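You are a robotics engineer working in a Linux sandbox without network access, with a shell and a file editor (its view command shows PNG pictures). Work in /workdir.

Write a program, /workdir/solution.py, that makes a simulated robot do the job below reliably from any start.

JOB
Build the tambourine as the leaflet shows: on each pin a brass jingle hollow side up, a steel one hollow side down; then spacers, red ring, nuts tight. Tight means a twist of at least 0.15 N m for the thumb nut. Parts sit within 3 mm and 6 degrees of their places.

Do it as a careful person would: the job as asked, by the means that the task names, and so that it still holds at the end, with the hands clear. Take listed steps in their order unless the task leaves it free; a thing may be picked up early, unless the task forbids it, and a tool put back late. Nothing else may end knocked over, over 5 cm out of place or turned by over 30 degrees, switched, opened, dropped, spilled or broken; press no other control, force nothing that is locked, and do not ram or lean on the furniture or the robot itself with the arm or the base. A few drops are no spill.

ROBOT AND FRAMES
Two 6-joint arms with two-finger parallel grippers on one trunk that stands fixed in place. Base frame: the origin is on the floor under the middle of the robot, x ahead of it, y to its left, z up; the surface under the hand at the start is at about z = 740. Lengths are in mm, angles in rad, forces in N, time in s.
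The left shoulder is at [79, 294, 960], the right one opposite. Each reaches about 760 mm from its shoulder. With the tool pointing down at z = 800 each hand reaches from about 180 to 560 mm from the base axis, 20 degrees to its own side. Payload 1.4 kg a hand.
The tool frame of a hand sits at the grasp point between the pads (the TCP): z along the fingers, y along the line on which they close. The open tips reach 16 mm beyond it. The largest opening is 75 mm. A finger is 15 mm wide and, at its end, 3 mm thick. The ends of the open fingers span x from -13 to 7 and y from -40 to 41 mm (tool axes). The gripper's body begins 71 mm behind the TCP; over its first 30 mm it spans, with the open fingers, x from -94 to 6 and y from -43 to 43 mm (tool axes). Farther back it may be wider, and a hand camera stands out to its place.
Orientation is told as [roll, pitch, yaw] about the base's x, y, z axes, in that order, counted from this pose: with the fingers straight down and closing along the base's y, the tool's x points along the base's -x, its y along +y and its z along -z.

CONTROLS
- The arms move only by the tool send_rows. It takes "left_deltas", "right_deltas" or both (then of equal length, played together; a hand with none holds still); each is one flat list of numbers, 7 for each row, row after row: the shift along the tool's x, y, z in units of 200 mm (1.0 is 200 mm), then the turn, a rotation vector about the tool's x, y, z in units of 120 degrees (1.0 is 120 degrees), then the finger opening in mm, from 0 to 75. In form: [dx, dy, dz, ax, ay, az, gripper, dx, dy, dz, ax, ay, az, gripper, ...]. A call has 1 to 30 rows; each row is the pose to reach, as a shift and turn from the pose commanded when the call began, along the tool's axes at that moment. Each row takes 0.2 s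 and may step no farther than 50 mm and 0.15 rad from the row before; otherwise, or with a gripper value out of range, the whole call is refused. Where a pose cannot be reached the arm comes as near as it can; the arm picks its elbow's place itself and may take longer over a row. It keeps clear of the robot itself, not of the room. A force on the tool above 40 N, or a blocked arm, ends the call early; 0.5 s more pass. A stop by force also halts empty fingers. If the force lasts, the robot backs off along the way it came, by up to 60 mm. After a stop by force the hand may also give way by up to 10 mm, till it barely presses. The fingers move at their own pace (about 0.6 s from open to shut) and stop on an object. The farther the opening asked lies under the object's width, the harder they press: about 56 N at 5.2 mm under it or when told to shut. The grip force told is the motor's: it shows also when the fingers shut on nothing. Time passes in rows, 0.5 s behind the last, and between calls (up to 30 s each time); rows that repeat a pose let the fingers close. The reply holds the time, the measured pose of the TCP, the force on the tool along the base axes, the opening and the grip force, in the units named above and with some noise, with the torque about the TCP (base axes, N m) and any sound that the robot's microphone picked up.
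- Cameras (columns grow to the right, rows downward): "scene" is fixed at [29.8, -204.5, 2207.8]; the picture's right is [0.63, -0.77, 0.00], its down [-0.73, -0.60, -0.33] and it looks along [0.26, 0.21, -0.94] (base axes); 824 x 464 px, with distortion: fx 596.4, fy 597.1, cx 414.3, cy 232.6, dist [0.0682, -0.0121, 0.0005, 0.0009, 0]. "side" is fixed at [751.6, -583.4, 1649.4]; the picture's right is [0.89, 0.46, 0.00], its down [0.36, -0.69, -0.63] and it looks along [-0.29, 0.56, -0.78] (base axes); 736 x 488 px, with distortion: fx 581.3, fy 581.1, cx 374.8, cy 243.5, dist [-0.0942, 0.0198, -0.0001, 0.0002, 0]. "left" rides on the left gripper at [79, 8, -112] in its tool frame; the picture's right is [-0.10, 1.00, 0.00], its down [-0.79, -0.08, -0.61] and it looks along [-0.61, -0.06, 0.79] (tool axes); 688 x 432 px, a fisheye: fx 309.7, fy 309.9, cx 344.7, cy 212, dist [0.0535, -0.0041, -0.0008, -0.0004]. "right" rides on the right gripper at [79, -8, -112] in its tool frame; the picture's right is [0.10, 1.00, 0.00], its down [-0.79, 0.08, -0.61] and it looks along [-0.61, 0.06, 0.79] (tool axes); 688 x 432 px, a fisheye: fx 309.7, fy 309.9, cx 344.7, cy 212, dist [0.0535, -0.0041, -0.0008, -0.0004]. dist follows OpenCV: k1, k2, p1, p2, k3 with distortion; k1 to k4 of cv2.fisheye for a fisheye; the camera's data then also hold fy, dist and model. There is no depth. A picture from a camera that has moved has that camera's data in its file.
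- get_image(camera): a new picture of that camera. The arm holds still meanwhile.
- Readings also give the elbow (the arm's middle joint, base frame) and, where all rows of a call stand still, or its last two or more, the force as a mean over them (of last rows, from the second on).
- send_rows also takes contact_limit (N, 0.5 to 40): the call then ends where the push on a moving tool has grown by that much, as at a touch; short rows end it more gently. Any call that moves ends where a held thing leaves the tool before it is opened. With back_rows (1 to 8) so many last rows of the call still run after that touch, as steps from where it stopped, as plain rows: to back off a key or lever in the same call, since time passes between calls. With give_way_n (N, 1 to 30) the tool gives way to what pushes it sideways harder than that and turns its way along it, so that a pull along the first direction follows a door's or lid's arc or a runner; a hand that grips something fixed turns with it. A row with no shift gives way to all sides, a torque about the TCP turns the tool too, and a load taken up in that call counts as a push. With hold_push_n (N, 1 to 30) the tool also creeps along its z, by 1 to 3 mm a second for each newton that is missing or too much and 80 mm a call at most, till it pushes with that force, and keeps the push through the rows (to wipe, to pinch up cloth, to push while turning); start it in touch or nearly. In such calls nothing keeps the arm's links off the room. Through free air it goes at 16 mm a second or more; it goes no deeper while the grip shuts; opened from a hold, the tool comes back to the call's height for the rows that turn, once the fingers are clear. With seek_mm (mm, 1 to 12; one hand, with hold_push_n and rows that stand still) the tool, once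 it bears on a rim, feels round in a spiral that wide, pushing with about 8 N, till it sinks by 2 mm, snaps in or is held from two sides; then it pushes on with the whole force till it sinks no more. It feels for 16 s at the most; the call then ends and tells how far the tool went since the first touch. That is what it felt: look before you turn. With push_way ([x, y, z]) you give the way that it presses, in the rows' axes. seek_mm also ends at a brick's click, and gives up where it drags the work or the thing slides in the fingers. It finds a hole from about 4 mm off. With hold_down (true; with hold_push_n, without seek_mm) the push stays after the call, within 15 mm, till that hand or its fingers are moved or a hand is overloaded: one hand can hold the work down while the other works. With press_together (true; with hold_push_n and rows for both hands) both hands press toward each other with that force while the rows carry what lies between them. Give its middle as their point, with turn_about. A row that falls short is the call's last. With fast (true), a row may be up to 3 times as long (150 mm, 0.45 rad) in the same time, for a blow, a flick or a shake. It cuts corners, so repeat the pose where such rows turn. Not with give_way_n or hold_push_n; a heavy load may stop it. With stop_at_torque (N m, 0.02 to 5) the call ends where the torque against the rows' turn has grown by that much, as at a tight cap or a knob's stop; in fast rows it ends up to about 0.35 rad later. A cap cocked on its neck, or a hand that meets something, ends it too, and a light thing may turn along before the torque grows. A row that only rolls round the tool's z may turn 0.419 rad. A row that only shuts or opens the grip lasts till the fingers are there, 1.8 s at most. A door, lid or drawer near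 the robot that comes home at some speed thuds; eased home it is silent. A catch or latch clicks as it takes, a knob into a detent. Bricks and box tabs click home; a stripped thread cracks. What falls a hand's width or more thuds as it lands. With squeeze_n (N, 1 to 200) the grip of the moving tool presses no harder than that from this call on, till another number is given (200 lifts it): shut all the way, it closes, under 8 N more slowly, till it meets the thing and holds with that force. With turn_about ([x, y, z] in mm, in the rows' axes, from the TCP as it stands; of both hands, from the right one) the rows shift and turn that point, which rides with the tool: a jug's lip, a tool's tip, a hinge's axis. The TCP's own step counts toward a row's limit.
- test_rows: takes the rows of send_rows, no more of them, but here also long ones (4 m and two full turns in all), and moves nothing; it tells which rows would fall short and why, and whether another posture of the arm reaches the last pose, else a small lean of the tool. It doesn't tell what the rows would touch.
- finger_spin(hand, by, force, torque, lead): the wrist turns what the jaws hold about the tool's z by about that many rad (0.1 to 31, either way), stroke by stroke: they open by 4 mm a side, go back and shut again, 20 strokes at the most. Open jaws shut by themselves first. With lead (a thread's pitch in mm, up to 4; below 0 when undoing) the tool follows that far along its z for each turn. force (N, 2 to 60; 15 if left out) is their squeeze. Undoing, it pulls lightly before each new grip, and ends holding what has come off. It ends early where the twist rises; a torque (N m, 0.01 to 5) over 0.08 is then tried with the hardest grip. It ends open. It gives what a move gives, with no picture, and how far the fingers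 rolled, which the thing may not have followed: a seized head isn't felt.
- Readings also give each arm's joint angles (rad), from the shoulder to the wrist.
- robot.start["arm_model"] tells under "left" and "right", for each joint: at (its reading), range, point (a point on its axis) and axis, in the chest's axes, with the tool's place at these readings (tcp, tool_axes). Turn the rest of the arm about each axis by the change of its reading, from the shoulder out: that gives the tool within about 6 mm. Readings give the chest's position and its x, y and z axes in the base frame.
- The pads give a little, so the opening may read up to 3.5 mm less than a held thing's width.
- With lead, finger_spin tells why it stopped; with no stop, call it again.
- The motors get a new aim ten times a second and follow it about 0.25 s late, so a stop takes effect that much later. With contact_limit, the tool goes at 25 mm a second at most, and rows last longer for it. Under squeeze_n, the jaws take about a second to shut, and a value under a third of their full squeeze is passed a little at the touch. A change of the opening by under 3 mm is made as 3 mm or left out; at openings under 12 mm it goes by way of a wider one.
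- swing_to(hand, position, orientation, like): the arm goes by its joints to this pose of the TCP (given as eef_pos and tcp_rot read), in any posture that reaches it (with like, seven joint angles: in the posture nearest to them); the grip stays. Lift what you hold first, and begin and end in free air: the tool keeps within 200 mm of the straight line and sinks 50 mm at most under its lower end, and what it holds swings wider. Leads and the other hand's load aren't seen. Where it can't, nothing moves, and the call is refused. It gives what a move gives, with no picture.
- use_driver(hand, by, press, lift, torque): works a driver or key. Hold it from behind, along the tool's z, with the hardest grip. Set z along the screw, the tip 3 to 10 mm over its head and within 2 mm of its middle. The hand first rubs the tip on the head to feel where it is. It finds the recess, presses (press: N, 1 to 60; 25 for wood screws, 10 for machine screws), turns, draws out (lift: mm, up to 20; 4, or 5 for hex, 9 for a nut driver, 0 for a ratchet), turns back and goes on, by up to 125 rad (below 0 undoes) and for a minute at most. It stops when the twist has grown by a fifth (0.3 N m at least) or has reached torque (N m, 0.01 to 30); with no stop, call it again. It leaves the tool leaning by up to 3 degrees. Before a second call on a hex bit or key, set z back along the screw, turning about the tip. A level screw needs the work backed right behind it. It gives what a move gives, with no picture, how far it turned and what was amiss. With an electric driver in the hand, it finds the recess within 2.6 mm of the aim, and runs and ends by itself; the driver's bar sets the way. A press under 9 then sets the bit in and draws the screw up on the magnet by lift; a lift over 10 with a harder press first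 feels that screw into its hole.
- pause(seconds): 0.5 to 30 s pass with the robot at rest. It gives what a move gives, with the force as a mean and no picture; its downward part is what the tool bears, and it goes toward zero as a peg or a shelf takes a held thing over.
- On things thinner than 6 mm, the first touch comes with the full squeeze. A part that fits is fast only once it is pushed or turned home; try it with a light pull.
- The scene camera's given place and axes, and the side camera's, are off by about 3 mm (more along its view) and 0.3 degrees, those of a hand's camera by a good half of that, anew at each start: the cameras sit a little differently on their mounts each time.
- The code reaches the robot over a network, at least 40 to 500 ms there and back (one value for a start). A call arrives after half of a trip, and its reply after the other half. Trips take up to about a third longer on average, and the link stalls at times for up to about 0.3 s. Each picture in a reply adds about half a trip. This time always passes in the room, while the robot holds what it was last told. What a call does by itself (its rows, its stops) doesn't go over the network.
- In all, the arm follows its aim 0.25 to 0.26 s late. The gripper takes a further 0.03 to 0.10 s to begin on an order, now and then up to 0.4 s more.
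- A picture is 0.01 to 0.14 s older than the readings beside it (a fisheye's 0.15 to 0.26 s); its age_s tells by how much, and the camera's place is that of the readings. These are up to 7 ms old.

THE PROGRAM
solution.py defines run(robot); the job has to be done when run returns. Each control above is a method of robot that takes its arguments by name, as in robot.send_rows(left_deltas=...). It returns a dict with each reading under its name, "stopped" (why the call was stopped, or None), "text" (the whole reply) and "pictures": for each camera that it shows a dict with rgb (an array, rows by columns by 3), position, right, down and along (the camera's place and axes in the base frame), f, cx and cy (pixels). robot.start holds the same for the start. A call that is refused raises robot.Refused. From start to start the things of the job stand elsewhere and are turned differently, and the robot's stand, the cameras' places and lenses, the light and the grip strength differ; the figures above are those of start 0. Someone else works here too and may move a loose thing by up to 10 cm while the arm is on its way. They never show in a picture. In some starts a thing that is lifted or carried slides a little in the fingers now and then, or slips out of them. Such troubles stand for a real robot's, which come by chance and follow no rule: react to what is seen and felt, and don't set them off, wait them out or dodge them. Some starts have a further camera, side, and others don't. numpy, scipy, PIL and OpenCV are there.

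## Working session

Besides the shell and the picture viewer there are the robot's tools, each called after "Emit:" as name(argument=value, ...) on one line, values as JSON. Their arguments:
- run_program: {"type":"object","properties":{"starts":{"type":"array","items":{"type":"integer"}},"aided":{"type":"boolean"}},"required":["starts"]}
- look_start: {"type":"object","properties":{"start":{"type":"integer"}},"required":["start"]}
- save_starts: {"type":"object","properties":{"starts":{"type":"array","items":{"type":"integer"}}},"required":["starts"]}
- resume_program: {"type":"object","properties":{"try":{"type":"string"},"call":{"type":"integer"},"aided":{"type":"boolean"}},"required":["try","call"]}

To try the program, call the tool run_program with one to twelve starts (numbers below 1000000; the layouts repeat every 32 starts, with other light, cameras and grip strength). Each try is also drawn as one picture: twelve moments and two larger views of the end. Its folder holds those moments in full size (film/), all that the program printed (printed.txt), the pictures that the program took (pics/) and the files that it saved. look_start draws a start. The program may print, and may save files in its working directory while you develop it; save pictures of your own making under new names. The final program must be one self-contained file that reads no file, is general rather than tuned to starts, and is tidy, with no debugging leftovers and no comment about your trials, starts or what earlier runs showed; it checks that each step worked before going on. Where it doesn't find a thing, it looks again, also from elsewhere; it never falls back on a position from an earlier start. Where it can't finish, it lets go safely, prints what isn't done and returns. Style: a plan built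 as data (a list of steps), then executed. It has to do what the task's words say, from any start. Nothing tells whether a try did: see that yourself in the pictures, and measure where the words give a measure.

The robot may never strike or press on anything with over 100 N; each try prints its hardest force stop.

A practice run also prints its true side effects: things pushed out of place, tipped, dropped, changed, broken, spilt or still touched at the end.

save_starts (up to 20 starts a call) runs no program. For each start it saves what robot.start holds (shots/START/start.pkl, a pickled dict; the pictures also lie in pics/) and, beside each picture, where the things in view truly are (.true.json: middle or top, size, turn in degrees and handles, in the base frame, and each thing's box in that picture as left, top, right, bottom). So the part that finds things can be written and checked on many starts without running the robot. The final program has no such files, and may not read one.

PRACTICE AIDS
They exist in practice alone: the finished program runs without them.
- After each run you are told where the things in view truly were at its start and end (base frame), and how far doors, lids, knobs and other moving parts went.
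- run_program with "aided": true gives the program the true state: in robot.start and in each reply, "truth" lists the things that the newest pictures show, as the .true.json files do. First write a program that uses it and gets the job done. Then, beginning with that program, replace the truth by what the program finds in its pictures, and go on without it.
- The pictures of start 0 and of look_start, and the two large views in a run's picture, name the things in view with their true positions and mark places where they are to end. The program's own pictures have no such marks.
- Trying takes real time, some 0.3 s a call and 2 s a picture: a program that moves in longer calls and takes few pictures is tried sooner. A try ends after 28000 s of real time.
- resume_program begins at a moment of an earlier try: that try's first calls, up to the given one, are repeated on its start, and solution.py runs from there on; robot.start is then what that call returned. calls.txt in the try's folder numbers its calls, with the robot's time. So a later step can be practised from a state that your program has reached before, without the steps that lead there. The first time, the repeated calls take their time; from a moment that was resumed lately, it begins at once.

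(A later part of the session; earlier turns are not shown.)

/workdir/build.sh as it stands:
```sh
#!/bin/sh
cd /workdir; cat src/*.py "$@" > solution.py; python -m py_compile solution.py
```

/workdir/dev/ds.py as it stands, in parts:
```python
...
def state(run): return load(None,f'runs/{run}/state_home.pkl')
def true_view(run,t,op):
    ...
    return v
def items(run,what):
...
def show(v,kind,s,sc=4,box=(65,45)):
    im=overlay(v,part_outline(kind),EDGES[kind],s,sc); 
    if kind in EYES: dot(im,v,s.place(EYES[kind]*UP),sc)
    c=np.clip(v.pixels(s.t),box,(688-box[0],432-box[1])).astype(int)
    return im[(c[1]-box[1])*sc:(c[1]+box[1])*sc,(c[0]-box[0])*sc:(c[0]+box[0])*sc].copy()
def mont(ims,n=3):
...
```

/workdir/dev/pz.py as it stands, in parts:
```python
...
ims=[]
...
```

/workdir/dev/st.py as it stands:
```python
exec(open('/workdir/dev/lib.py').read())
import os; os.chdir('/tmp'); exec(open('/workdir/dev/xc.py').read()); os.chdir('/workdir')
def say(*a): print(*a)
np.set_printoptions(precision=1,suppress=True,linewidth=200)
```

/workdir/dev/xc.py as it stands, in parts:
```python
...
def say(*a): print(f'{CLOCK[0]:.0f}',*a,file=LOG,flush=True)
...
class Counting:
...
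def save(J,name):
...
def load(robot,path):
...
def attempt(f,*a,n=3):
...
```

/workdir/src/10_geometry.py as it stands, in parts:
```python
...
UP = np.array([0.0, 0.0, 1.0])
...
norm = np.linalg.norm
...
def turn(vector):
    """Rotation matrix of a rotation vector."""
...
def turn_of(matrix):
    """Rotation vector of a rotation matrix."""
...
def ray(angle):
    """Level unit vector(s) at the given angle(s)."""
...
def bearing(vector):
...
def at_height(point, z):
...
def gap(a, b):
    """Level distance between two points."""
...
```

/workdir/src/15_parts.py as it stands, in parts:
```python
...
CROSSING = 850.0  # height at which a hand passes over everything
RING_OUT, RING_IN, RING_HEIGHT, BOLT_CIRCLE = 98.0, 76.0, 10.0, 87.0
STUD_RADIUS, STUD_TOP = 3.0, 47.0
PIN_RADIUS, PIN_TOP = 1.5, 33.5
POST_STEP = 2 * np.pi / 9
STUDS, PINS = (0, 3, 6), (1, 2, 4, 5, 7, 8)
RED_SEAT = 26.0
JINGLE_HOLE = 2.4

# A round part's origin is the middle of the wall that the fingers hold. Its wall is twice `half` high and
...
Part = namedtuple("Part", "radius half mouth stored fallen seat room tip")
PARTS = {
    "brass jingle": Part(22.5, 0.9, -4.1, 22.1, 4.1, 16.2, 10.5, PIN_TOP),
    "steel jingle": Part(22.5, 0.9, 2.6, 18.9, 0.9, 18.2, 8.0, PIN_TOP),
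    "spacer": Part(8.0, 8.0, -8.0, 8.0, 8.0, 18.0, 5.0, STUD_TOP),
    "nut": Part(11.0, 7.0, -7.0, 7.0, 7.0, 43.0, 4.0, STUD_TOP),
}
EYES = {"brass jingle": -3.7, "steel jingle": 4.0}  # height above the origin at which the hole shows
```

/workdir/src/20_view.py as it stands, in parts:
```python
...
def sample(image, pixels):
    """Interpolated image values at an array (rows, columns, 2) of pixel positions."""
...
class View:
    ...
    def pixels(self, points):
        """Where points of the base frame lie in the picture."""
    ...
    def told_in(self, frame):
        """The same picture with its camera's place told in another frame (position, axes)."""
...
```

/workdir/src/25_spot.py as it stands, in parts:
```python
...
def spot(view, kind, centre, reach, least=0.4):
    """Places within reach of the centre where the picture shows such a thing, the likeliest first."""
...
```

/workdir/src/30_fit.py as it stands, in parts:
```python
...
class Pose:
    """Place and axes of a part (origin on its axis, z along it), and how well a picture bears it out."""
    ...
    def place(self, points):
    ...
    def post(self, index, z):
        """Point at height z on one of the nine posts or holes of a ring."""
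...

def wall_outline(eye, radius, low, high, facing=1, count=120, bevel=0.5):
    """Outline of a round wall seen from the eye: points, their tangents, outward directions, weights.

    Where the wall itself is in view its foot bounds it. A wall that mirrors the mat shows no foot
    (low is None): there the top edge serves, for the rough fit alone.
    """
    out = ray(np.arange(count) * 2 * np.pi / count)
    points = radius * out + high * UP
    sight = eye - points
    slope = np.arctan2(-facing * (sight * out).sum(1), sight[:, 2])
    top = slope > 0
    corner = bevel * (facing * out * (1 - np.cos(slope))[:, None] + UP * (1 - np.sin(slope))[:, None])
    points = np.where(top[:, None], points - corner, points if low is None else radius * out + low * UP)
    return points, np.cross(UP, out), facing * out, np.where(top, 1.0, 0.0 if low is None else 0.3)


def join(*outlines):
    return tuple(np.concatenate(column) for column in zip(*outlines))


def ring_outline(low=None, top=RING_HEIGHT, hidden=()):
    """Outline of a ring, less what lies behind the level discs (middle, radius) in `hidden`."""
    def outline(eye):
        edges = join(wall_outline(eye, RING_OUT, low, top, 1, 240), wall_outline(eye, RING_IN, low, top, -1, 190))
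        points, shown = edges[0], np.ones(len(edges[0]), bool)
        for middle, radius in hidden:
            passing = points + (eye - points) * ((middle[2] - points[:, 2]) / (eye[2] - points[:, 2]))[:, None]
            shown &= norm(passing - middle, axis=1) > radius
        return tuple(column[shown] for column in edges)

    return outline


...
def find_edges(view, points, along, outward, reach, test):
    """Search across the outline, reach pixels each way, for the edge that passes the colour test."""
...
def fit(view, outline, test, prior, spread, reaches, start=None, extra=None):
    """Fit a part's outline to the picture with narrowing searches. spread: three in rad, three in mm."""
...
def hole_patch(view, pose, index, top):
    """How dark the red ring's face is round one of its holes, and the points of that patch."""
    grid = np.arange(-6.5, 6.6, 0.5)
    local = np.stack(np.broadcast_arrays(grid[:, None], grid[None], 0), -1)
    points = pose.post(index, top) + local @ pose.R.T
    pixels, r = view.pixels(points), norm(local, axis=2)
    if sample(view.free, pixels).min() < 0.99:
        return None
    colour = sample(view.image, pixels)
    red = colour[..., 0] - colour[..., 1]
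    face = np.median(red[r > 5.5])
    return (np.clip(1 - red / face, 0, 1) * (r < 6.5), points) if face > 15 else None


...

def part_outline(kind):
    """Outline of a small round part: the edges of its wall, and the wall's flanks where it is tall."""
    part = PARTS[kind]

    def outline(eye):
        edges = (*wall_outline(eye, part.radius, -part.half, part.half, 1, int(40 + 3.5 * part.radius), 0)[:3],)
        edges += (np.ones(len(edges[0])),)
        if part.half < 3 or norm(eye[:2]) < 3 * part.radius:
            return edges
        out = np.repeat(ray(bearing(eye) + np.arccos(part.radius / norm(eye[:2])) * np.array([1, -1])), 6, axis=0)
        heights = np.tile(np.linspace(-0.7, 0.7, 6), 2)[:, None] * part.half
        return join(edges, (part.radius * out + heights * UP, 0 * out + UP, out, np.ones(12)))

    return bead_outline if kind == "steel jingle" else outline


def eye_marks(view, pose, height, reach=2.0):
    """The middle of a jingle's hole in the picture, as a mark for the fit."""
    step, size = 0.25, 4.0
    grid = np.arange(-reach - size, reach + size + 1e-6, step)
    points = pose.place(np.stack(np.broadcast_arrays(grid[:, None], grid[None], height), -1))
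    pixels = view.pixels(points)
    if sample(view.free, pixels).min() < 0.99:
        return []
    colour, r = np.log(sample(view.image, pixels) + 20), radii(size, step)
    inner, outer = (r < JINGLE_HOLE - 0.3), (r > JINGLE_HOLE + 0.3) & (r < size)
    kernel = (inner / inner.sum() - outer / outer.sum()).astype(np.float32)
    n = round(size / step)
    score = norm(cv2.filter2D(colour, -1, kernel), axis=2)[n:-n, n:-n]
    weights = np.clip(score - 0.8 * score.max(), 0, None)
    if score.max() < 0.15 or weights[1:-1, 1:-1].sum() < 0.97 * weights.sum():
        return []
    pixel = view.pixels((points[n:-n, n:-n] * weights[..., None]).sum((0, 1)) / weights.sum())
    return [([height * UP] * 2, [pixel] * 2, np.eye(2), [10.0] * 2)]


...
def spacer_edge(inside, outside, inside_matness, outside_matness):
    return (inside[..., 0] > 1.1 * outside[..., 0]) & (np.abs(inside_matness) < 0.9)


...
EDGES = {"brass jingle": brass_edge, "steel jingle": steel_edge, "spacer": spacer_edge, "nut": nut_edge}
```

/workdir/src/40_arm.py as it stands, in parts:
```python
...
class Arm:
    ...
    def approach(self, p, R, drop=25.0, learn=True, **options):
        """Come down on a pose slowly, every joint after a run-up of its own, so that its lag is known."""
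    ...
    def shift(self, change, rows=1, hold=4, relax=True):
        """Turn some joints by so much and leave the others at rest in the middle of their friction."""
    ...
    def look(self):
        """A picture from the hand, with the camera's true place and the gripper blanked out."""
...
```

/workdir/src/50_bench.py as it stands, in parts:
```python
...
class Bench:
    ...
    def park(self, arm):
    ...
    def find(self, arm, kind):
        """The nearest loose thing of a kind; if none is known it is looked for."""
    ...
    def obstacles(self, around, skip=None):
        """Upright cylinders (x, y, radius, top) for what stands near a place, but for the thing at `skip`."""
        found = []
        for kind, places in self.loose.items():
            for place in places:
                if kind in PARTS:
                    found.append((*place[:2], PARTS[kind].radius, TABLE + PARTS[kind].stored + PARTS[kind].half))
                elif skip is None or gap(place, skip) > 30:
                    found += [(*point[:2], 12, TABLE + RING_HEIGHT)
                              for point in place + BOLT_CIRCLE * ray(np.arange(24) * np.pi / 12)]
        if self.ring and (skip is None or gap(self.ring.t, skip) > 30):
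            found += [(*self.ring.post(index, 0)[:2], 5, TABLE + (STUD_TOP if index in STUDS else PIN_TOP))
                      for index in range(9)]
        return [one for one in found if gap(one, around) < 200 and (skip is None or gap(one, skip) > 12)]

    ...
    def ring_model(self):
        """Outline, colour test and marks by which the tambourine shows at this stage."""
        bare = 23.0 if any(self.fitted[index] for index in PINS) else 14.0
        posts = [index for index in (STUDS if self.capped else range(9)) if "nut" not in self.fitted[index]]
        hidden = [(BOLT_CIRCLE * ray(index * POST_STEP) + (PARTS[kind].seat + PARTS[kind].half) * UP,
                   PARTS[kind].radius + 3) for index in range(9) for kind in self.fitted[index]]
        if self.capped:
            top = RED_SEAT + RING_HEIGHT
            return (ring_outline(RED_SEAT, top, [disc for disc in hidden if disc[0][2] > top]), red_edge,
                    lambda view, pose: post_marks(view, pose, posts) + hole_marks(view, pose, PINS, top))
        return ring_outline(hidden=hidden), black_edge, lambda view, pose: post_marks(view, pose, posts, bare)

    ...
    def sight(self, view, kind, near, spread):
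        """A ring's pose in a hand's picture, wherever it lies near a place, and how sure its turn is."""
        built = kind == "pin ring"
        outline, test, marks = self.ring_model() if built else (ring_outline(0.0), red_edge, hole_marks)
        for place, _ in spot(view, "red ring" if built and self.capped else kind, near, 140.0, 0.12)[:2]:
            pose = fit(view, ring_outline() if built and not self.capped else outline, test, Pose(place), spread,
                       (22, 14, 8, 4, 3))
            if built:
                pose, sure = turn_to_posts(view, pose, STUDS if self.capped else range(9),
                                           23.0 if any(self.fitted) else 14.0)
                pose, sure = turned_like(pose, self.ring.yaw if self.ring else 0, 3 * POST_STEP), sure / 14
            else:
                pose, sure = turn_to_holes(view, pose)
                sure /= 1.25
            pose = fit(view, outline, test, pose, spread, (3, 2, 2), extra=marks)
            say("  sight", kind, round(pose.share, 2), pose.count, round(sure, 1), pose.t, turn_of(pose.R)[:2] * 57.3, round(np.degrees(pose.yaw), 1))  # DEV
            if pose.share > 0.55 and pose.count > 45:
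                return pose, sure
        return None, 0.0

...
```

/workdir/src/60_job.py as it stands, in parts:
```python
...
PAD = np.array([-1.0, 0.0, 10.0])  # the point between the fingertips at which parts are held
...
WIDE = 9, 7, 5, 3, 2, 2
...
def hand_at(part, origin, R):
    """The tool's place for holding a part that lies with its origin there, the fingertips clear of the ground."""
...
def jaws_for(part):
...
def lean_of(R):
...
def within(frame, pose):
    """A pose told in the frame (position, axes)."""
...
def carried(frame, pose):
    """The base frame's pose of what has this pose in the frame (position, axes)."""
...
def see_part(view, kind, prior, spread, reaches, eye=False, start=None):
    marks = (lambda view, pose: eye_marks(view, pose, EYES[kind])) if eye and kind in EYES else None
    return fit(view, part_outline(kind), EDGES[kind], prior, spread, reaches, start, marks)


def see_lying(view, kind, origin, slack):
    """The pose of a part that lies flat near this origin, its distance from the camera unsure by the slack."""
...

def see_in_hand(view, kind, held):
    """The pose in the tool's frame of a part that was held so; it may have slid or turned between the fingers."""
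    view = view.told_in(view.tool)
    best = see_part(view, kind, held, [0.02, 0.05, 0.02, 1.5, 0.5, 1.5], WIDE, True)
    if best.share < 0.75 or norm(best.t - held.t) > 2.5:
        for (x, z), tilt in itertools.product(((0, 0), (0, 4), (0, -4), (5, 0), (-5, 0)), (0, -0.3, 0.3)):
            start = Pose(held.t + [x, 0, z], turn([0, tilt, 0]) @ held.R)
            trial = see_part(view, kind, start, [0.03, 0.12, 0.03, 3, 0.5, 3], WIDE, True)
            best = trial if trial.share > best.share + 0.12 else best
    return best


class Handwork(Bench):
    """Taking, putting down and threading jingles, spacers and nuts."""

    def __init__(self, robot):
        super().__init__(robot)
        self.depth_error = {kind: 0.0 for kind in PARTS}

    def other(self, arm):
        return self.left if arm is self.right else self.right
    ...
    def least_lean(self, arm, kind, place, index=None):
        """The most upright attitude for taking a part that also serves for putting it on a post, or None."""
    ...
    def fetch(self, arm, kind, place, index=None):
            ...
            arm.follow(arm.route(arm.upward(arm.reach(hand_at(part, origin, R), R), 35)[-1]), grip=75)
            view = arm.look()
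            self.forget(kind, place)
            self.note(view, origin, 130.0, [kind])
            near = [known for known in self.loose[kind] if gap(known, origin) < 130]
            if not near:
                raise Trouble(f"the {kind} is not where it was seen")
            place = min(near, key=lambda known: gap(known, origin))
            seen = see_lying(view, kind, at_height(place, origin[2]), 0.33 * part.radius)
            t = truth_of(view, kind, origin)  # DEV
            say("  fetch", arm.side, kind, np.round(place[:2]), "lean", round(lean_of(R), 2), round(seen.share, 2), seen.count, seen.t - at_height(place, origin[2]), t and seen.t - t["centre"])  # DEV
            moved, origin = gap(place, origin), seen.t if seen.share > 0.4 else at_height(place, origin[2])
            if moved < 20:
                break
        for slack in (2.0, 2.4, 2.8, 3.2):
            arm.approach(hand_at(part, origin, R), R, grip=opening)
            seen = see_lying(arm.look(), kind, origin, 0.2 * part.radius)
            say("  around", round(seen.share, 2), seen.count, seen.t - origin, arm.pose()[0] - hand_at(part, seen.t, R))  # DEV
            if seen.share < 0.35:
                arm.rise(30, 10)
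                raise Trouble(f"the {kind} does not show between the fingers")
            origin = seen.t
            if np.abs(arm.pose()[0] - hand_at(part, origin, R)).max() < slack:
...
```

```bash
cd /workdir && python - <<'E'
import re
def sub(f,*pairs):
    s=open(f).read()
    for a,b in pairs:
        assert a in s,(f,a); s=s.replace(a,b)
    open(f,'w').write(s)
open('dev/ed.py','w').write('''def sub(f,*pairs):
    s=open(f).read()
    for a,b in pairs:
        assert a in s,(f,a); s=s.replace(a,b)
    open(f,'w').write(s)
def cut(f,a,b,new=''):
    s=open(f).read(); i=s.index(a); j=s.index(b,i) if b else len(s); open(f,'w').write(s[:i]+new+s[j:])
''')
sub('src/15_parts.py',("RING_OUT, RING_IN, RING_HEIGHT, BOLT_CIRCLE = 98.0, 76.0, 10.0, 87.0","RING_OUT, RING_IN, BOLT_CIRCLE = 98.0, 76.0, 87.0\nBLACK_HEIGHT, RED_HEIGHT = 12.0, 10.0"),
 ("RED_SEAT = 26.0","RED_SEAT = 28.0"),("1.5, 33.5","1.5, 34.7"),("8.0, 8.0, 18.0, 5.0","8.0, 8.0, 20.0, 5.0"),("7.0, 7.0, 43.0, 4.0","7.0, 7.0, 45.0, 4.0"))
sub('src/30_fit.py',("def ring_outline(low=None, top=RING_HEIGHT, hidden=()):","def ring_outline(low=None, top=BLACK_HEIGHT, hidden=()):"),
 ("        edges = join(wall_outline(eye, RING_OUT, low, top, 1, 240), wall_outline(eye, RING_IN, low, top, -1, 190))","        edges = join(wall_outline(eye, RING_OUT, low, top, 1, 240, BEVEL[0]), wall_outline(eye, RING_IN, low, top, -1, 190, BEVEL[0]))"),
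 ("top=RING_HEIGHT","top=RED_HEIGHT"),("RING_HEIGHT","RED_HEIGHT"),("def join(","BEVEL=[1.5]\n\n\ndef join("))
sub('src/50_bench.py',("TABLE + RING_HEIGHT","TABLE + BLACK_HEIGHT"),("RED_SEAT + RING_HEIGHT","RED_SEAT + RED_HEIGHT"),("ring_outline(0.0)","ring_outline(0.0, RED_HEIGHT)"))
sub('src/60_job.py',("RING_HEIGHT","BLACK_HEIGHT"))
sub('src/70_rings.py',("RING_HEIGHT","RED_HEIGHT"),("ring_outline(0.0)","ring_outline(0.0, RED_HEIGHT)"))
E
cat > dev/d5.py <<'E'
exec(open('/workdir/dev/ds.py').read())
V=[]
for run in('020_start28','020_start4'):
    J=state(run); J.fitted=[[] for _ in range(9)]
    V+=[(J,true_view(run,float(l.split()[0])+.3,75)) for l in open(f'runs/{run}/log.txt') if ' sight ' in l][4:]
def foot(v,s,i,z0,z1,dark=True):
    zs=np.arange(z0,z1,.1); c=sample(v.image,v.pixels(np.array([[s.post(i,z) for z in zs]])))[0].mean(1)
    return zs,c
for b in (0,0.5,1,1.5,2,3):
    BEVEL[0]=b; R=[]; Z=[]; F=[]
    for J,v in V:
        o,te,m=J.ring_model(); s=fit(v,o,te,J.ring,[.03,.03,.05,8,8,8],(9,5,3,2,2),extra=m)
        if s.share<.7: continue
        pts,al,ou,w=o((v.p-s.t)@s.R); px,n,f,se=find_edges(v,s.place(pts),al@s.R.T,ou@s.R.T,2,te); e=((px-v.pixels(s.place(pts)))*n).sum(1)[f&(w>.5)]
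        R.append(np.mean(np.minimum(np.abs(e),1))); Z.append(s.t[2])
        for mk in m(v,s):
            F.append(abs((v.pixels(s.place(np.array(mk[0])))[0]-mk[1][0])@mk[2][0]))
    print(b,len(R),'edge res %.3f'%np.mean(R),'post res %.3f'%np.mean(np.minimum(F,1)),'z %.2f'%np.mean(Z))
E
python dev/d5.py
```

```text
0 28 edge res 0.147 post res 0.309 z 737.75
0.5 28 edge res 0.147 post res 0.317 z 738.12
1 28 edge res 0.147 post res 0.314 z 738.49
1.5 28 edge res 0.147 post res 0.336 z 738.86
2 28 edge res 0.147 post res 0.333 z 739.23
3 28 edge res 0.150 post res 0.331 z 739.97
```

```bash
cd /workdir && python - <<'E'
exec(open('dev/ed.py').read())
cut('src/30_fit.py',"def wall_outline(","def join(",'''def wall_outline(eye, radius, low, high, bevel, facing=1, count=120):
    """Outline of a round wall with rounded edges, seen from the eye: points, tangents, outward directions, weights.

    Where the wall itself is in view its foot bounds it. A wall that mirrors the mat shows no foot
    (low is None): there the top edge serves, for the rough fit alone.
    """
    out = ray(np.arange(count) * 2 * np.pi / count)
    along = np.cross(UP, out)
    outward = facing * np.cross(along, eye - radius * out - high * UP)
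    outward /= norm(outward, axis=1)[:, None]
    top = outward[:, 2] > 0
    heights = np.where(top, high - bevel, high - bevel if low is None else low + bevel)
    points = (radius - facing * bevel) * out + heights[:, None] * UP + bevel * outward
    return points, along, outward, np.where(top, 1.0, 0.0 if low is None else 0.3)


''')
sub('src/30_fit.py',("edges = join(wall_outline(eye, RING_OUT, low, top, 1, 240, BEVEL[0]), wall_outline(eye, RING_IN, low, top, -1, 190, BEVEL[0]))",
"edges = join(wall_outline(eye, RING_OUT, low, top, RING_BEVEL, 1, 240),\n                     wall_outline(eye, RING_IN, low, top, RING_BEVEL, -1, 190))"),
("wall_outline(eye, part.radius, -part.half, part.half, 1, int(40 + 3.5 * part.radius), 0)","wall_outline(eye, part.radius, -part.half, part.half, BEV[0] * (part.half > 3), 1, int(40 + 3.5 * part.radius))"),
("def part_outline(","BEV=[0.8]\ndef part_outline("))
sub('src/15_parts.py',("BLACK_HEIGHT, RED_HEIGHT = 12.0, 10.0","BLACK_HEIGHT, RED_HEIGHT, RING_BEVEL = 12.0, 10.0, 1.5"))
E
cat > dev/x6.py <<'E'
def run(robot):
    J=load(Counting(robot),'/workdir/runs/020_start28/state_steel.pkl')
    a=J.left
    for x in(J.left,J.right): x.offset[2]+=1.14
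    say(J.loose['nut'])
    J.park(J.right)
    for pl in list(J.loose['nut']):
        R=J.least_lean(a,'nut',pl)
        if R is None: continue
        for h in(35,12):
            a.approach(hand_at(PARTS['nut'],at_height(pl,747),R)+h*UP,R,grip=60); v=a.look(); say('nutpic',lean_of(R),h)
    attempt(J.fetch,a,'nut',J.find(a,'nut'),n=1)
    if a.held:
        a.shift(0*a.q); a.look(); say('nutpic')
        attempt(J.hover,a,3,n=1)
E
./build.sh dev/xc.py dev/x6.py; grep -n "^342\|^343" runs/020_start28/calls.txt | cut -c1-100; tail -1 runs/020_start28/calls.txt | cut -c1-60
```

```text
342:342 692.6 s get_image
343:343 698.1 s send_rows
450 885.7 s get_image
```

Emit:
resume_program(try="020_start28", call=342, aided=true)

```text
start 28: the program ran to its end; ended at 754 s after 26 calls; force stops 0; side effects: tb nut1 is still touched; picture: runs/021_start28/film.png
truly, at the start (base frame, mm): pin ring middle [450.0, 118.0, 763.0], turned -90.0 degrees; top ring middle [605.0, 392.0, 745.0], turned 2.0 degrees; brass jingle middle [423.0, -121.0, 761.0], turned -70.0 degrees; steel jingle middle [569.0, -68.0, 761.0], turned -70.0 degrees; brass jingle middle [449.0, -194.0, 761.0], turned -70.0 degrees; steel jingle middle [596.0, -142.0, 761.0], turned -70.0 degrees; brass jingle middle [475.0, -268.0, 761.0], turned -70.0 degrees; steel jingle middle [622.0, -215.0, 761.0], turned -70.0 degrees; brass jingle middle [496.0, -95.0, 761.0], turned -70.0 degrees; steel jingle middle [643.0, -42.0, 761.0], turned -70.0 degrees; brass jingle middle [522.0, -168.0, 761.0], turned -70.0 degrees; steel jingle middle [669.0, -116.0, 761.0], turned -70.0 degrees; brass jingle middle [548.0, -242.0, 761.0], turned -70.0 degrees; steel jingle middle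 [695.0, -189.0, 761.0], turned -70.0 degrees; spacer middle [659.0, 220.0, 748.0], turned -109.0 degrees; spacer middle [607.0, 131.0, 748.0], turned -130.0 degrees
truly, at the end (base frame, mm): pin ring middle [340.0, 17.0, 763.0], turned -82.0 degrees; top ring middle [605.0, 392.0, 745.0], turned 2.0 degrees; brass jingle middle [343.0, 104.0, 755.0], turned -139.0 degrees; steel jingle middle [343.0, 104.0, 760.0], turned -135.0 degrees; brass jingle middle [399.0, 82.0, 755.0], turned -144.0 degrees; steel jingle middle [399.0, 82.0, 760.0], turned 40.0 degrees; brass jingle middle [414.0, -30.0, 755.0], turned 23.0 degrees; steel jingle middle [414.0, -31.0, 760.0], turned 18.0 degrees; brass jingle middle [366.0, -67.0, 755.0], turned 149.0 degrees; steel jingle middle [366.0, -67.0, 760.0], turned 29.0 degrees; brass jingle middle [254.0, 35.0, 755.0], turned -50.0 degrees; steel jingle middle [255.0, 36.0, 760.0], turned 53.0 degrees; brass jingle middle [262.0, -24.0, 755.0], turned -54.0 degrees; steel jingle middle [262.0, -24.0, 760.0], turned 29.0 degrees; spacer middle [659.0, 220.0, 748.0], turned -109.0 degrees; spacer middle [607.0, 131.0, 748.0], turned -130.0 degrees
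```

```bash
cd /workdir && grep -v approach runs/021_start28/log.txt | cut -c1-140; head -3 runs/021_start28/calls.txt; tail -2 runs/021_start28/calls.txt; ls runs/021_start28/pics | head -30 | tr '\n' ' '
```

```text
0 [array([387.4, 524.1, 740. ]), array([488.6, 572.3, 740. ]), array([457.2, 261.8, 740. ])]
703 nutpic 0.0 35
707 nutpic 0.0 12
713 nutpic 0.1799999999999998 35
717 nutpic 0.1799999999999998 12
722 nutpic 0.0 35
726 nutpic 0.0 12
726 STEP fetch (<<run_path>.Arm object at 0x7faad6ef9400>, 'nut', array([387.4, 524.1, 740. ])) 0 call 355
730   fetch left nut [391. 524.] lean 0.0 0.88 79 [ 2.2  0.1 -4.1] None
734   around 0.72 65 [ 0.2  3.  -0.9] [-0.2 -4.5  1.5]
739   around 0.7 63 [-0.1  0.2 -0.4] [0.8 0.1 2. ]
742   closed 22.7 [-0.1 -0.1 15. ]
745 nutpic
745 STEP hover (<<run_path>.Arm object at 0x7faad6ef9400>, 3) 0 call 365
754     held 1.0 39 [-0.3 -0.9 15.7] [ 1.5 -4.4]
754     ring 0.89 81 6 [1.4 0.8 0.8] [-0.1  0.1 -0.6]
754    hover [ 75.8  11.1 -21.1] [  5.2 -10.2  22.1]
1 0.8 s swing_to
2 3.4 s send_rows
3 4.2 s swing_to
367 754.2 s send_rows
368 754.3 s get_image
388_right.json 388_right.png 391_left.json 391_left.png 393_left.json 393_left.png 396_left.json 396_left.png 398_left.json 398_left.png 400_left.json 400_left.png 402_left.json 402_left.png 404_left.json 404_left.png 406_left.json 406_left.png 408_left.json 408_left.png 412_left.json 412_left.png 416_left.json 416_left.png 
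```

```bash
cd /workdir && python dev/pz.py 021_start28:707 021_start28:717 021_start28:726 021_start28:739 021_start28:745 021_start28:754 && python - <<'E'
import cv2
im=cv2.imread('/tmp/a.png'); t=[im[r*400:r*400+260,c*525+130:c*525+400] for r in(0,1) for c in range(3)]
import numpy as np
cv2.imwrite('/tmp/a.png',cv2.resize(np.vstack([np.hstack(t[:3]),np.hstack(t[3:])]),None,fx=1.8,fy=1.8,interpolation=cv2.INTER_CUBIC))
E
```

```text
(no output)
```

View /tmp/a.png

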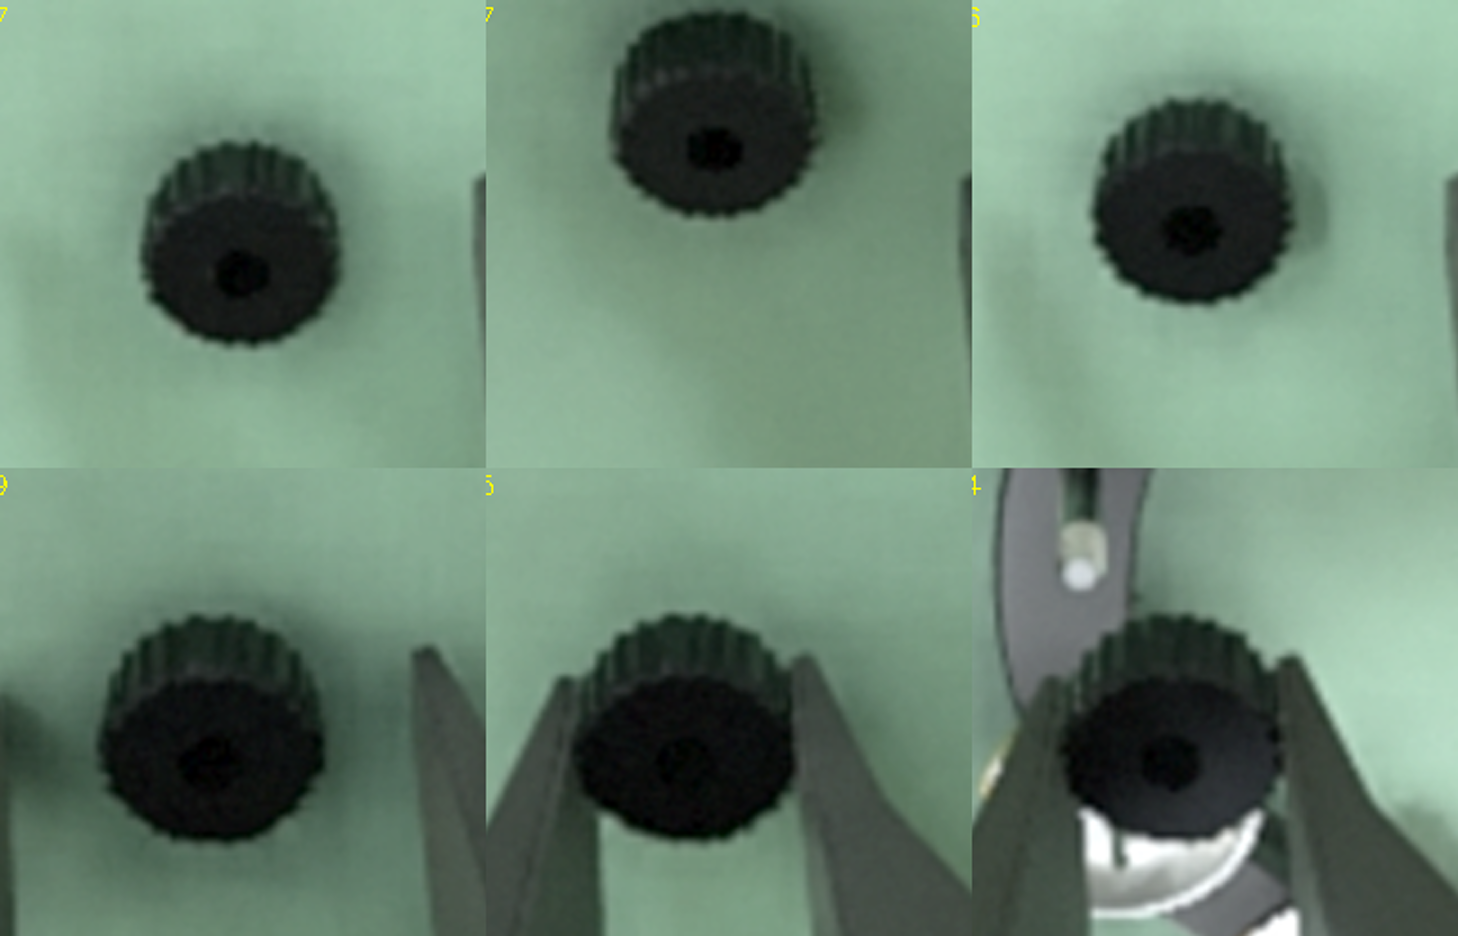

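```bash
cd /workdir && cp runs/020_start28/state_home.pkl runs/021_start28/ && cat > dev/d6.py <<'E'
exec(open('/workdir/dev/ds.py').read())
def go(kind,L,radii_,halves,bevs):
    V=[]
    for run,t,op in L:
        v=true_view(run,t+.3,op); v.p=v.p+[0,0,1.14]; p,R=v.tool; c=p+R@PAD
        pl=spot(v,kind,c,70,.3)
        if pl: V.append((v,min(pl,key=lambda x:gap(x[0],c))[0]))
    P0=PARTS[kind]
    for r in radii_:
      for h in halves:
        for b in bevs:
            PARTS[kind]=P0._replace(radius=r,half=h); BEV[0]=b; Z=[];E=[]
            for v,c in V:
                s=see_part(v,kind,Pose(at_height(c,740+h)),[.005,.005,.01,10,10,10],WIDE); Z.append(s.t[2]-740-h)
                pts,al,ou,w=part_outline(kind)(v.p-s.t); px,n,f,se=find_edges(v,s.place(pts),al,ou,2,EDGES[kind]); E.append(np.minimum(np.abs(((px-v.pixels(s.place(pts)))*n).sum(1)[f]),1.5).mean())
            print(kind,r,h,b,'res %.3f'%np.mean(E),np.array(Z))
go('nut',[('021_start28',t,60) for t in(703,707,713,717,722,726,730,734,739)],(11,11.5),(6,6.5,7),(0,))
go('spacer',[(r,t-.3,75 if w=='fetch' else 40) for r in('020_start28','020_start4') for t,w,k,l in items(r,('fetch','around')) if k=='spacer'][::2],(8,),(8,),(0,.5,1,1.5))
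E
python dev/d6.py
```

```text
nut 11 6 0 res 0.525 [-2.4 -2.3 -3.3 -2.9 -3.  -3.  -2.8 -1.9 -2.2]
nut 11 6.5 0 res 0.561 [-5.5 -5.5 -6.5 -6.7 -6.1 -6.  -6.  -4.9 -5.2]
nut 11 7 0 res 0.588 [ -8.6  -8.8  -9.7 -10.2  -9.3  -9.2  -9.3  -7.9  -8.3]
nut 11.5 6 0 res 0.485 [-8.4 -7.3 -8.8 -7.4 -9.1 -8.  -8.8 -6.4 -6.6]
nut 11.5 6.5 0 res 0.545 [-11.4 -10.4 -11.9 -10.8 -12.1 -11.1 -11.9  -9.2  -9.5]
nut 11.5 7 0 res 0.581 [-14.5 -13.6 -14.8 -14.3 -15.1 -14.1 -15.1 -12.2 -12.5]
spacer 8 8 0 res 0.287 [-6.7 -6.1 -6.3  0.8 -8.  -6.8 -6.2 -6.9 -7.5 -7.2 -6.8 -5.8 -5.9]
spacer 8 8 0.5 res 0.253 [-4.7 -4.3 -4.9  0.3 -7.7 -5.  -4.2 -5.2 -5.6 -5.4 -4.8 -4.5 -4.4]
spacer 8 8 1 res 0.230 [ -2.6  -2.5  -3.7 -14.9  -7.4  -3.3  -2.3  -3.5  -3.8  -3.7  -2.8  -3.2  -3.1]
spacer 8 8 1.5 res 0.234 [-0.6 -0.6 -2.6 -4.  -7.2 -1.7 -0.4 -1.7 -2.2 -2.  -0.9 -1.8 -1.8]
```

```bash
cd /workdir && python - <<'E'
s=open('dev/d6.py').read()
s=s[:s.index("go('nut'")]+"""go('nut',[('021_start28',t,60) for t in(703,707,713,717,722,726,730,734,739)],(11,11.25,11.5),(4.5,5,5.5),(0,))
go('spacer',[(r,t-.3,75 if w=='fetch' else 40) for r in('020_start28','020_start4') for t,w,k,l in items(r,('fetch','around')) if k=='spacer'][::2],(7.85,8),(7.5,7.85),(.6,1.1))
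"""
open('dev/d6.py','w').write(s)
E
python dev/d6.py
```

```text
nut 11 4.5 0 res 0.282 [6.8 6.7 6.1 6.5 5.4 5.1 6.5 6.6 6.3]
nut 11 5 0 res 0.363 [3.7 3.7 3.  3.2 2.9 2.6 3.5 3.7 3.4]
nut 11 5.5 0 res 0.449 [ 0.6  0.7 -0.2  0.   0.  -0.1  0.4  1.   0.6]
nut 11.25 4.5 0 res 0.270 [3.7 4.1 3.4 4.4 2.2 2.5 3.4 4.5 4.1]
nut 11.25 5 0 res 0.341 [ 0.7  1.2  0.4  1.1 -0.3 -0.   0.4  1.5  1.3]
nut 11.25 5.5 0 res 0.427 [-2.4 -1.8 -2.9 -2.2 -3.1 -2.8 -2.7 -1.3 -1.6]
nut 11.5 4.5 0 res 0.262 [ 0.7  1.5  0.6  2.  -0.9 -0.1  0.3  2.2  1.8]
nut 11.5 5 0 res 0.327 [-2.3 -1.3 -2.4 -1.1 -3.4 -2.6 -2.6 -0.7 -0.9]
nut 11.5 5.5 0 res 0.406 [-5.4 -4.3 -5.5 -4.3 -6.1 -5.2 -5.7 -3.4 -3.8]
spacer 7.85 7.5 0.6 res 0.214 [ 1.1  0.7 -1.2 -2.3 -5.6 -0.3  1.3  0.2 -0.8 -0.6  0.5 -0.5 -0.5]
spacer 7.85 7.5 1.1 res 0.251 [ 3.1  2.5 -0.2 -1.4 -5.3  1.4  3.2  1.9  0.8  1.1  2.3  0.9  0.8]
spacer 7.85 7.85 0.6 res 0.226 [-1.  -1.5 -3.1 -4.6 -6.3 -2.1 -0.8 -1.7 -2.8 -2.6 -2.  -2.5 -2.5]
spacer 7.85 7.85 1.1 res 0.217 [ 1.   0.4 -1.9 -3.3 -6.  -0.5  1.2  0.1 -1.  -0.9 -0.1 -1.2 -1.2]
spacer 8 7.5 0.6 res 0.230 [-1.3 -0.9 -2.1 -2.9 -6.7 -1.9 -1.  -2.3 -2.4 -2.2 -0.9 -1.3 -1.3]
spacer 8 7.5 1.1 res 0.281 [ 0.8  0.8 -0.9 -2.  -6.4 -0.3  1.  -0.5 -0.8 -0.6  1.   0.1  0. ]
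spacer 8 7.85 0.6 res 0.216 [-3.4 -3.1 -3.8 -4.9 -7.4 -3.8 -3.  -4.1 -4.3 -4.2 -3.3 -3.3 -3.3]
spacer 8 7.85 1.1 res 0.223 [-1.3 -1.2 -2.7 -3.9 -7.1 -2.2 -1.1 -2.3 -2.6 -2.5 -1.4 -2.  -2. ]
```

```bash
cd /workdir && python - <<'E'
s=open('dev/d6.py').read()
s=s[:s.index("go('nut'")]+"""go('nut',[('021_start28',t,60) for t in(703,707,713,717,722,726,730,734,739)],(11.6,11.8),(4,4.5,5),(0,1))
"""
open('dev/d6.py','w').write(s)
E
python dev/d6.py
```

```text
nut 11.6 4 0 res 0.231 [2.1 3.  2.2 3.9 0.1 1.1 1.6 3.8 3.1]
nut 11.6 4 1 res 0.333 [4.9 5.3 5.3 6.9 3.  4.2 4.4 6.4 5.2]
nut 11.6 4.5 0 res 0.258 [-0.5  0.5 -0.5  1.2 -2.2 -1.2 -0.9  1.3  0.9]
nut 11.6 4.5 1 res 0.240 [2.6 3.4 2.7 4.2 0.7 1.6 2.2 4.2 3.4]
nut 11.6 5 0 res 0.321 [-3.5 -2.4 -3.4 -1.9 -4.7 -3.7 -3.8 -1.5 -1.7]
nut 11.6 5 1 res 0.232 [ 0.2  1.1  0.2  1.6 -1.6 -0.7 -0.3  1.8  1.2]
nut 11.8 4 0 res 0.237 [-0.5  0.8 -0.1  1.9 -2.4 -1.  -1.   2.   1.2]
nut 11.8 4 1 res 0.345 [2.4 3.2 3.  5.  0.4 2.  1.8 4.5 3.4]
nut 11.8 4.5 0 res 0.246 [-3.  -1.6 -2.7 -0.6 -4.8 -3.4 -3.5 -0.4 -0.9]
nut 11.8 4.5 1 res 0.249 [ 0.1  1.2  0.4  2.3 -1.9 -0.5 -0.4  2.4  1.5]
nut 11.8 5 0 res 0.304 [-5.9 -4.4 -5.7 -3.8 -7.2 -5.9 -6.3 -3.2 -3.5]
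nut 11.8 5 1 res 0.225 [-2.3 -1.  -2.  -0.2 -4.2 -2.9 -2.8  0.  -0.6]
```

```bash
cd /workdir && python - <<'E'
exec(open('dev/ed.py').read())
sub('src/15_parts.py',('Part(11.0, 7.0, -7.0, 7.0, 7.0, 45.0, 4.0, STUD_TOP)','Part(11.8, 5.0, -5.0, 5.0, 5.0, 43.0, 3.0, STUD_TOP)'),("JINGLE_HOLE = 2.4\n",""),
('''EYES = {"brass jingle": -3.7, "steel jingle": 4.0}  # height above the origin at which the hole shows''',
'''# Height above the origin at which a part's hole shows, and the hole's radius.
EYES = {"brass jingle": (-3.7, 2.4), "steel jingle": (4.0, 2.4), "spacer": (7.8, 3.5), "nut": (4.8, 3.0)}'''))
cut('src/30_fit.py',"BEV=[0.8]","def eye_marks(",'''def part_outline(kind):
    """Outline of a small round part: the edges of its wall, and the wall's flanks where it is tall."""
    radius, half = PARTS[kind][:2]
    radius, half, bevel = (radius, half, 0.0) if "jingle" in kind else (radius - 0.1, half - 0.1, 1.1)

    def outline(eye):
        points, along, outward, _ = wall_outline(eye, radius, -half, half, bevel, 1, int(40 + 3.5 * radius))
        edges = points, along, outward, np.ones(len(points))
        if "jingle" in kind or norm(eye[:2]) < 3 * radius:
            return edges
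        out = np.repeat(ray(bearing(eye) + np.arccos(radius / norm(eye[:2])) * np.array([1, -1])), 6, axis=0)
        heights = np.tile(np.linspace(-0.7, 0.7, 6), 2)[:, None] * half
        return join(edges, (radius * out + heights * UP, 0 * out + UP, out, np.ones(12)))

    return bead_outline if kind == "steel jingle" else outline


''')
sub('src/30_fit.py',('''def eye_marks(view, pose, height, reach=2.0):
    """The middle of a jingle's hole in the picture, as a mark for the fit."""
    step, size = 0.25, 4.0''','''def eye_marks(view, pose, height, radius, reach=2.0):
    """The middle of a small part's hole in the picture, as a mark for the fit."""
    step, size = 0.25, np.ceil(radius + 1.4)'''),("JINGLE_HOLE","radius"),
('''    if sample(view.free, pixels).min() < 0.99:
        return []
    colour, r''','''    colour, r'''))
sub('src/60_job.py',("eye_marks(view, pose, EYES[kind])) if eye and kind in EYES else None","eye_marks(view, pose, *EYES[kind])) if eye else None"),
("0.33 * part.radius","7.0"),("0.2 * part.radius","4.0"))
cut('src/60_job.py',"def see_in_hand(","class Handwork",'''def see_in_hand(view, kind, held):
    """The pose in the tool's frame of a part that was held so; it may have slid or turned between the fingers."""
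    down, view = -view.tool[1][2], view.told_in(view.tool)

    def seen_from(start, spread):
        pose = see_part(view, kind, start, [0.02, spread / 30, 0.02, spread, 0.4, spread], (4, 3, 2, 2), True)
        eye = eye_marks(view, pose, *EYES[kind])
        pose.share += 0.4 * bool(eye and norm(eye[0][1][0] - view.pixels(pose.place(EYES[kind][0] * UP))) < 1)
        return pose

    best = first = seen_from(held, 0.7)
    if first.share < 0.85:
        for slide, tilt in itertools.product((0, 2.5, -2.5, 5, -5, 8), (0, -0.15, 0.15, -0.35, 0.35)):
            trial = seen_from(Pose(held.t + slide * down, turn([0, tilt, 0]) @ held.R), 1.5)
            trial.share -= 0.3 * abs(tilt)
            best = trial if trial.share > max(best.share, first.share + 0.2) else best
    return best


''')
sub('dev/ds.py',("EYES[kind]*UP","EYES[kind][0]*UP"))
E
cat > dev/d3.py <<'E'
exec(open('/workdir/dev/ds.py').read())
ims=[]; K=sys.argv[1]
for run in sys.argv[2:]:
    for t,w,kind,l in items(run,('around','held')):
        if K not in kind: continue
        v=true_view(run,t,2*PARTS[kind].radius-1 if w=='held' else jaws_for(PARTS[kind])); p,R=v.tool
        if w=='around':
            s=see_lying(v,kind,p+R@(PAD+[0,0,3]),4); h=within(v.tool,s); h.t[1]=0; h0=h; print('\n',run[4:],int(t),round(s.share,2),h.t,end='')
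        else:
            h=see_in_hand(v,kind,h0); s=carried(v.tool,h); print(' |',int(t),round(h.share,2),(h.t-h0.t),round(turn_of(h.R@h0.R.T)[1]*57.3),end='')
            if h.share<.85 or norm(h.t-h0.t)>1.5: ims.append(show(v,kind,s,5,(32,32)))
mont(ims[:15],5)
E
python dev/d3.py spacer 020_start4 020_start28
```

```text
 start4 49 0.97 [-0.5  0.  10.8]
 start4 54 0.99 [1.9 0.  7.9]
 start4 78 1.0 [2.9 0.  8.3]
 start4 785 0.96 [-2.2  0.   8.2]
 start4 790 1.0 [2.7 0.  8.6] | 801 0.9 [0.  0.1 0.3] -1 | 805 1.01 [-0. -0.  0.] 0
 start4 838 1.0 [0.8 0.  9.5]
 start4 843 1.0 [2.7 0.  7.8] | 855 1.02 [0.2 0.2 0.4] -2 | 862 0.98 [0.2 0.2 0.5] -2 | 870 0.98 [0.2 0.2 0.5] -2 | 878 0.98 [0.2 0.2 0.5] -2 | 889 0.97 [0.2 0.2 0.5] -2 | 898 0.98 [0.2 0.2 0.5] -2 | 911 0.9 [0.2 0.2 0.5] -2 | 916 0.71 [ 0.8 -0.   2.3] 9 | 922 1.02 [0.2 0.1 0.5] -2 | 926 0.98 [0.2 0.1 0.5] -2
 start4 955 0.99 [ 5.6  0.  11. ]
 start4 960 0.99 [-1.1  0.  11. ]
 start4 965 1.0 [2.  0.  9.6]
 start4 970 0.96 [5.8 0.  8.1] | 983 1.4 [-0.1  0.1 -0. ] -1
 start28 706 1.0 [-0.8  0.   9. ]
 start28 710 1.0 [2.2 0.  9. ] | 723 0.99 [ 0.  -0.7  0.1] -1 | 727 0.95 [ 0.1 -0.6  0.1] -1
 start28 752 0.89 [ 3.9  0.  11.6] | 765 0.72 [ 0.1 -0.6 -0.2] -1 | 775 0.7 [ 0.1 -0.7 -0.2] 0 | 781 0.69 [ 0.1 -0.7 -0.2] 0 | 787 0.71 [ 0.1 -0.7 -0.2] 0 | 793 0.69 [ 0.1 -0.6 -0.2] -1 | 800 0.79 [ 0.1 -0.6 -0.2] 0 | 804 1.01 [ 0.5 -0.8 -0.4] 0 | 809 1.4 [ 0.5 -0.6 -0.5] 0 | 813 1.37 [ 0.5 -0.7 -0.4] 0 | 821 1.4 [ 0.7 -0.7 -0.7] 0 | 827 1.4 [ 0.7 -0.7 -0.7] 0
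 start28 850 0.77 [ 2.6  0.  11.7]
 start28 855 0.46 [-1.3  0.  25.7]
 start28 860 0.86 [6.  0.  9.8] | 871 0.9 [ 0.  -0.4 -0.4] -1 | 881 0.71 [-0.2 -0.5 -0.3] -1 | 886 0.6 [-0.1 -0.6 -0.3] -1
```

View /tmp/a.png

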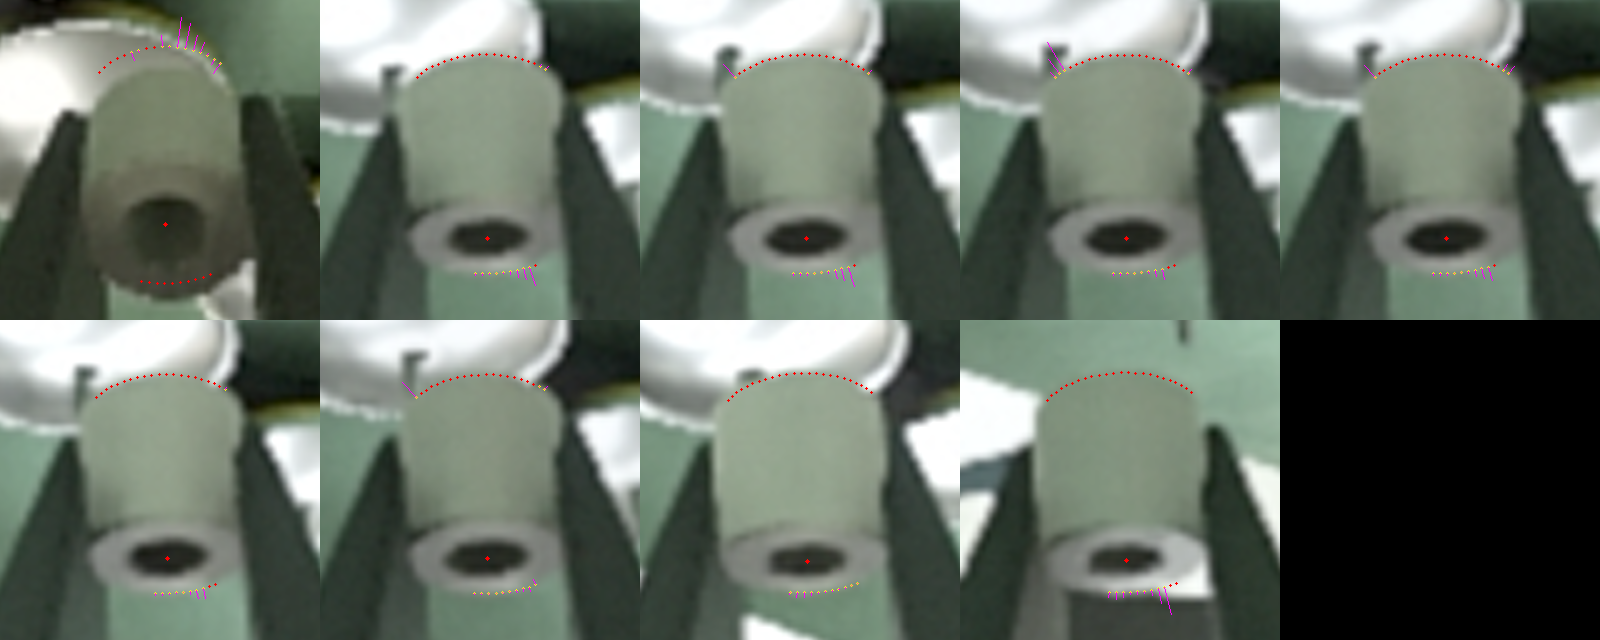

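```bash
cd /workdir && python - <<'E'
exec(open('dev/ed.py').read())
sub('src/30_fit.py',('''    return (inside[..., 0] > 1.1 * outside[..., 0]) & (np.abs(inside_matness) < 0.9)''',
'''    return ((inside[..., 0] > 1.1 * outside[..., 0]) | (outside_matness < 0.3)
            | (outside_matness > inside_matness + 0.25)) & (np.abs(inside_matness) < 1.0)'''))
E
python dev/d3.py spacer 020_start4 020_start28 | cut -c1-250
cat > dev/x6.py <<'E'
def run(robot):
    s=open('/workdir/dev/from.txt').read().split()
    J=load(Counting(robot),f'/workdir/runs/{s[0]}/state_{s[1]}.pkl')
    if s[0][:3]=='020':
        for x in(J.left,J.right): x.offset[2]+=1.14
    for i in STUDS:
        if 'spacer' not in J.fitted[i] and not attempt(J.slip_on,'spacer',i,n=2): return
    save(J,'spacers')
    if not J.capped and not attempt(J.cap,n=2): return
    save(J,'cap')
E
echo "020_start28 steel" > dev/from.txt; ./build.sh dev/xc.py dev/x6.py
```

```text
 start4 49 0.97 [-0.5  0.  10.8]
 start4 54 0.99 [1.9 0.  7.9]
 start4 78 1.0 [2.9 0.  8.3]
 start4 785 0.96 [-2.2  0.   8.2]
 start4 790 1.0 [2.7 0.  8.6] | 801 1.36 [0.  0.1 0.2] -1 | 805 1.4 [-0.  -0.   0.1] 0
 start4 838 1.0 [0.8 0.  9.5]
 start4 843 1.0 [2.7 0.  7.8] | 855 1.4 [0.3 0.2 0.3] -1 | 862 1.36 [0.3 0.2 0.3] -1 | 870 1.36 [0.3 0.2 0.3] -1 | 878 1.36 [0.3 0.2 0.3] -1 | 889 1.4 [0.2 0.2 0.3] -1 | 898 1.36 [0.3 0.2 0.3] -2 | 911 1.4 [0.2 0.2 0.4] -2 | 916 1.27 [0.2 0.1 0.3] -2
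 start4 955 0.99 [ 5.6  0.  11. ]
 start4 960 0.99 [-1.1  0.  11. ]
 start4 965 1.0 [2.  0.  9.6]
 start4 970 0.96 [5.8 0.  8.1] | 983 1.4 [-0.1  0.1 -0. ] -1
 start28 706 1.0 [-0.8  0.   9. ]
 start28 710 1.0 [2.2 0.  9. ] | 723 1.4 [ 0.  -0.7  0.1] -1 | 727 1.4 [ 0.  -0.6  0.2] -1
 start28 752 0.99 [ 3.9  0.  11.5] | 765 1.37 [ 0.3 -0.6 -0.3] 0 | 775 1.34 [ 0.4 -0.7 -0.4] 0 | 781 1.31 [ 0.3 -0.7 -0.4] 0 | 787 1.25 [ 0.4 -0.8 -0.4] 0 | 793 1.21 [ 0.4 -0.7 -0.4] 0 | 800 1.01 [ 0.2 -0.6 -0.2] 0 | 804 1.25 [ 0.5 -0.8 -0.4] 0 | 809
 start28 850 0.94 [ 2.7  0.  11.6]
 start28 855 0.51 [-0.3  0.  24. ]
 start28 860 0.95 [5.9 0.  9.9] | 871 1.19 [ 0.2 -0.4 -0.5] -1 | 881 1.15 [-0.  -0.5 -0.4] -1 | 886 1.23 [ 0.2 -0.6 -0.5] -1
```

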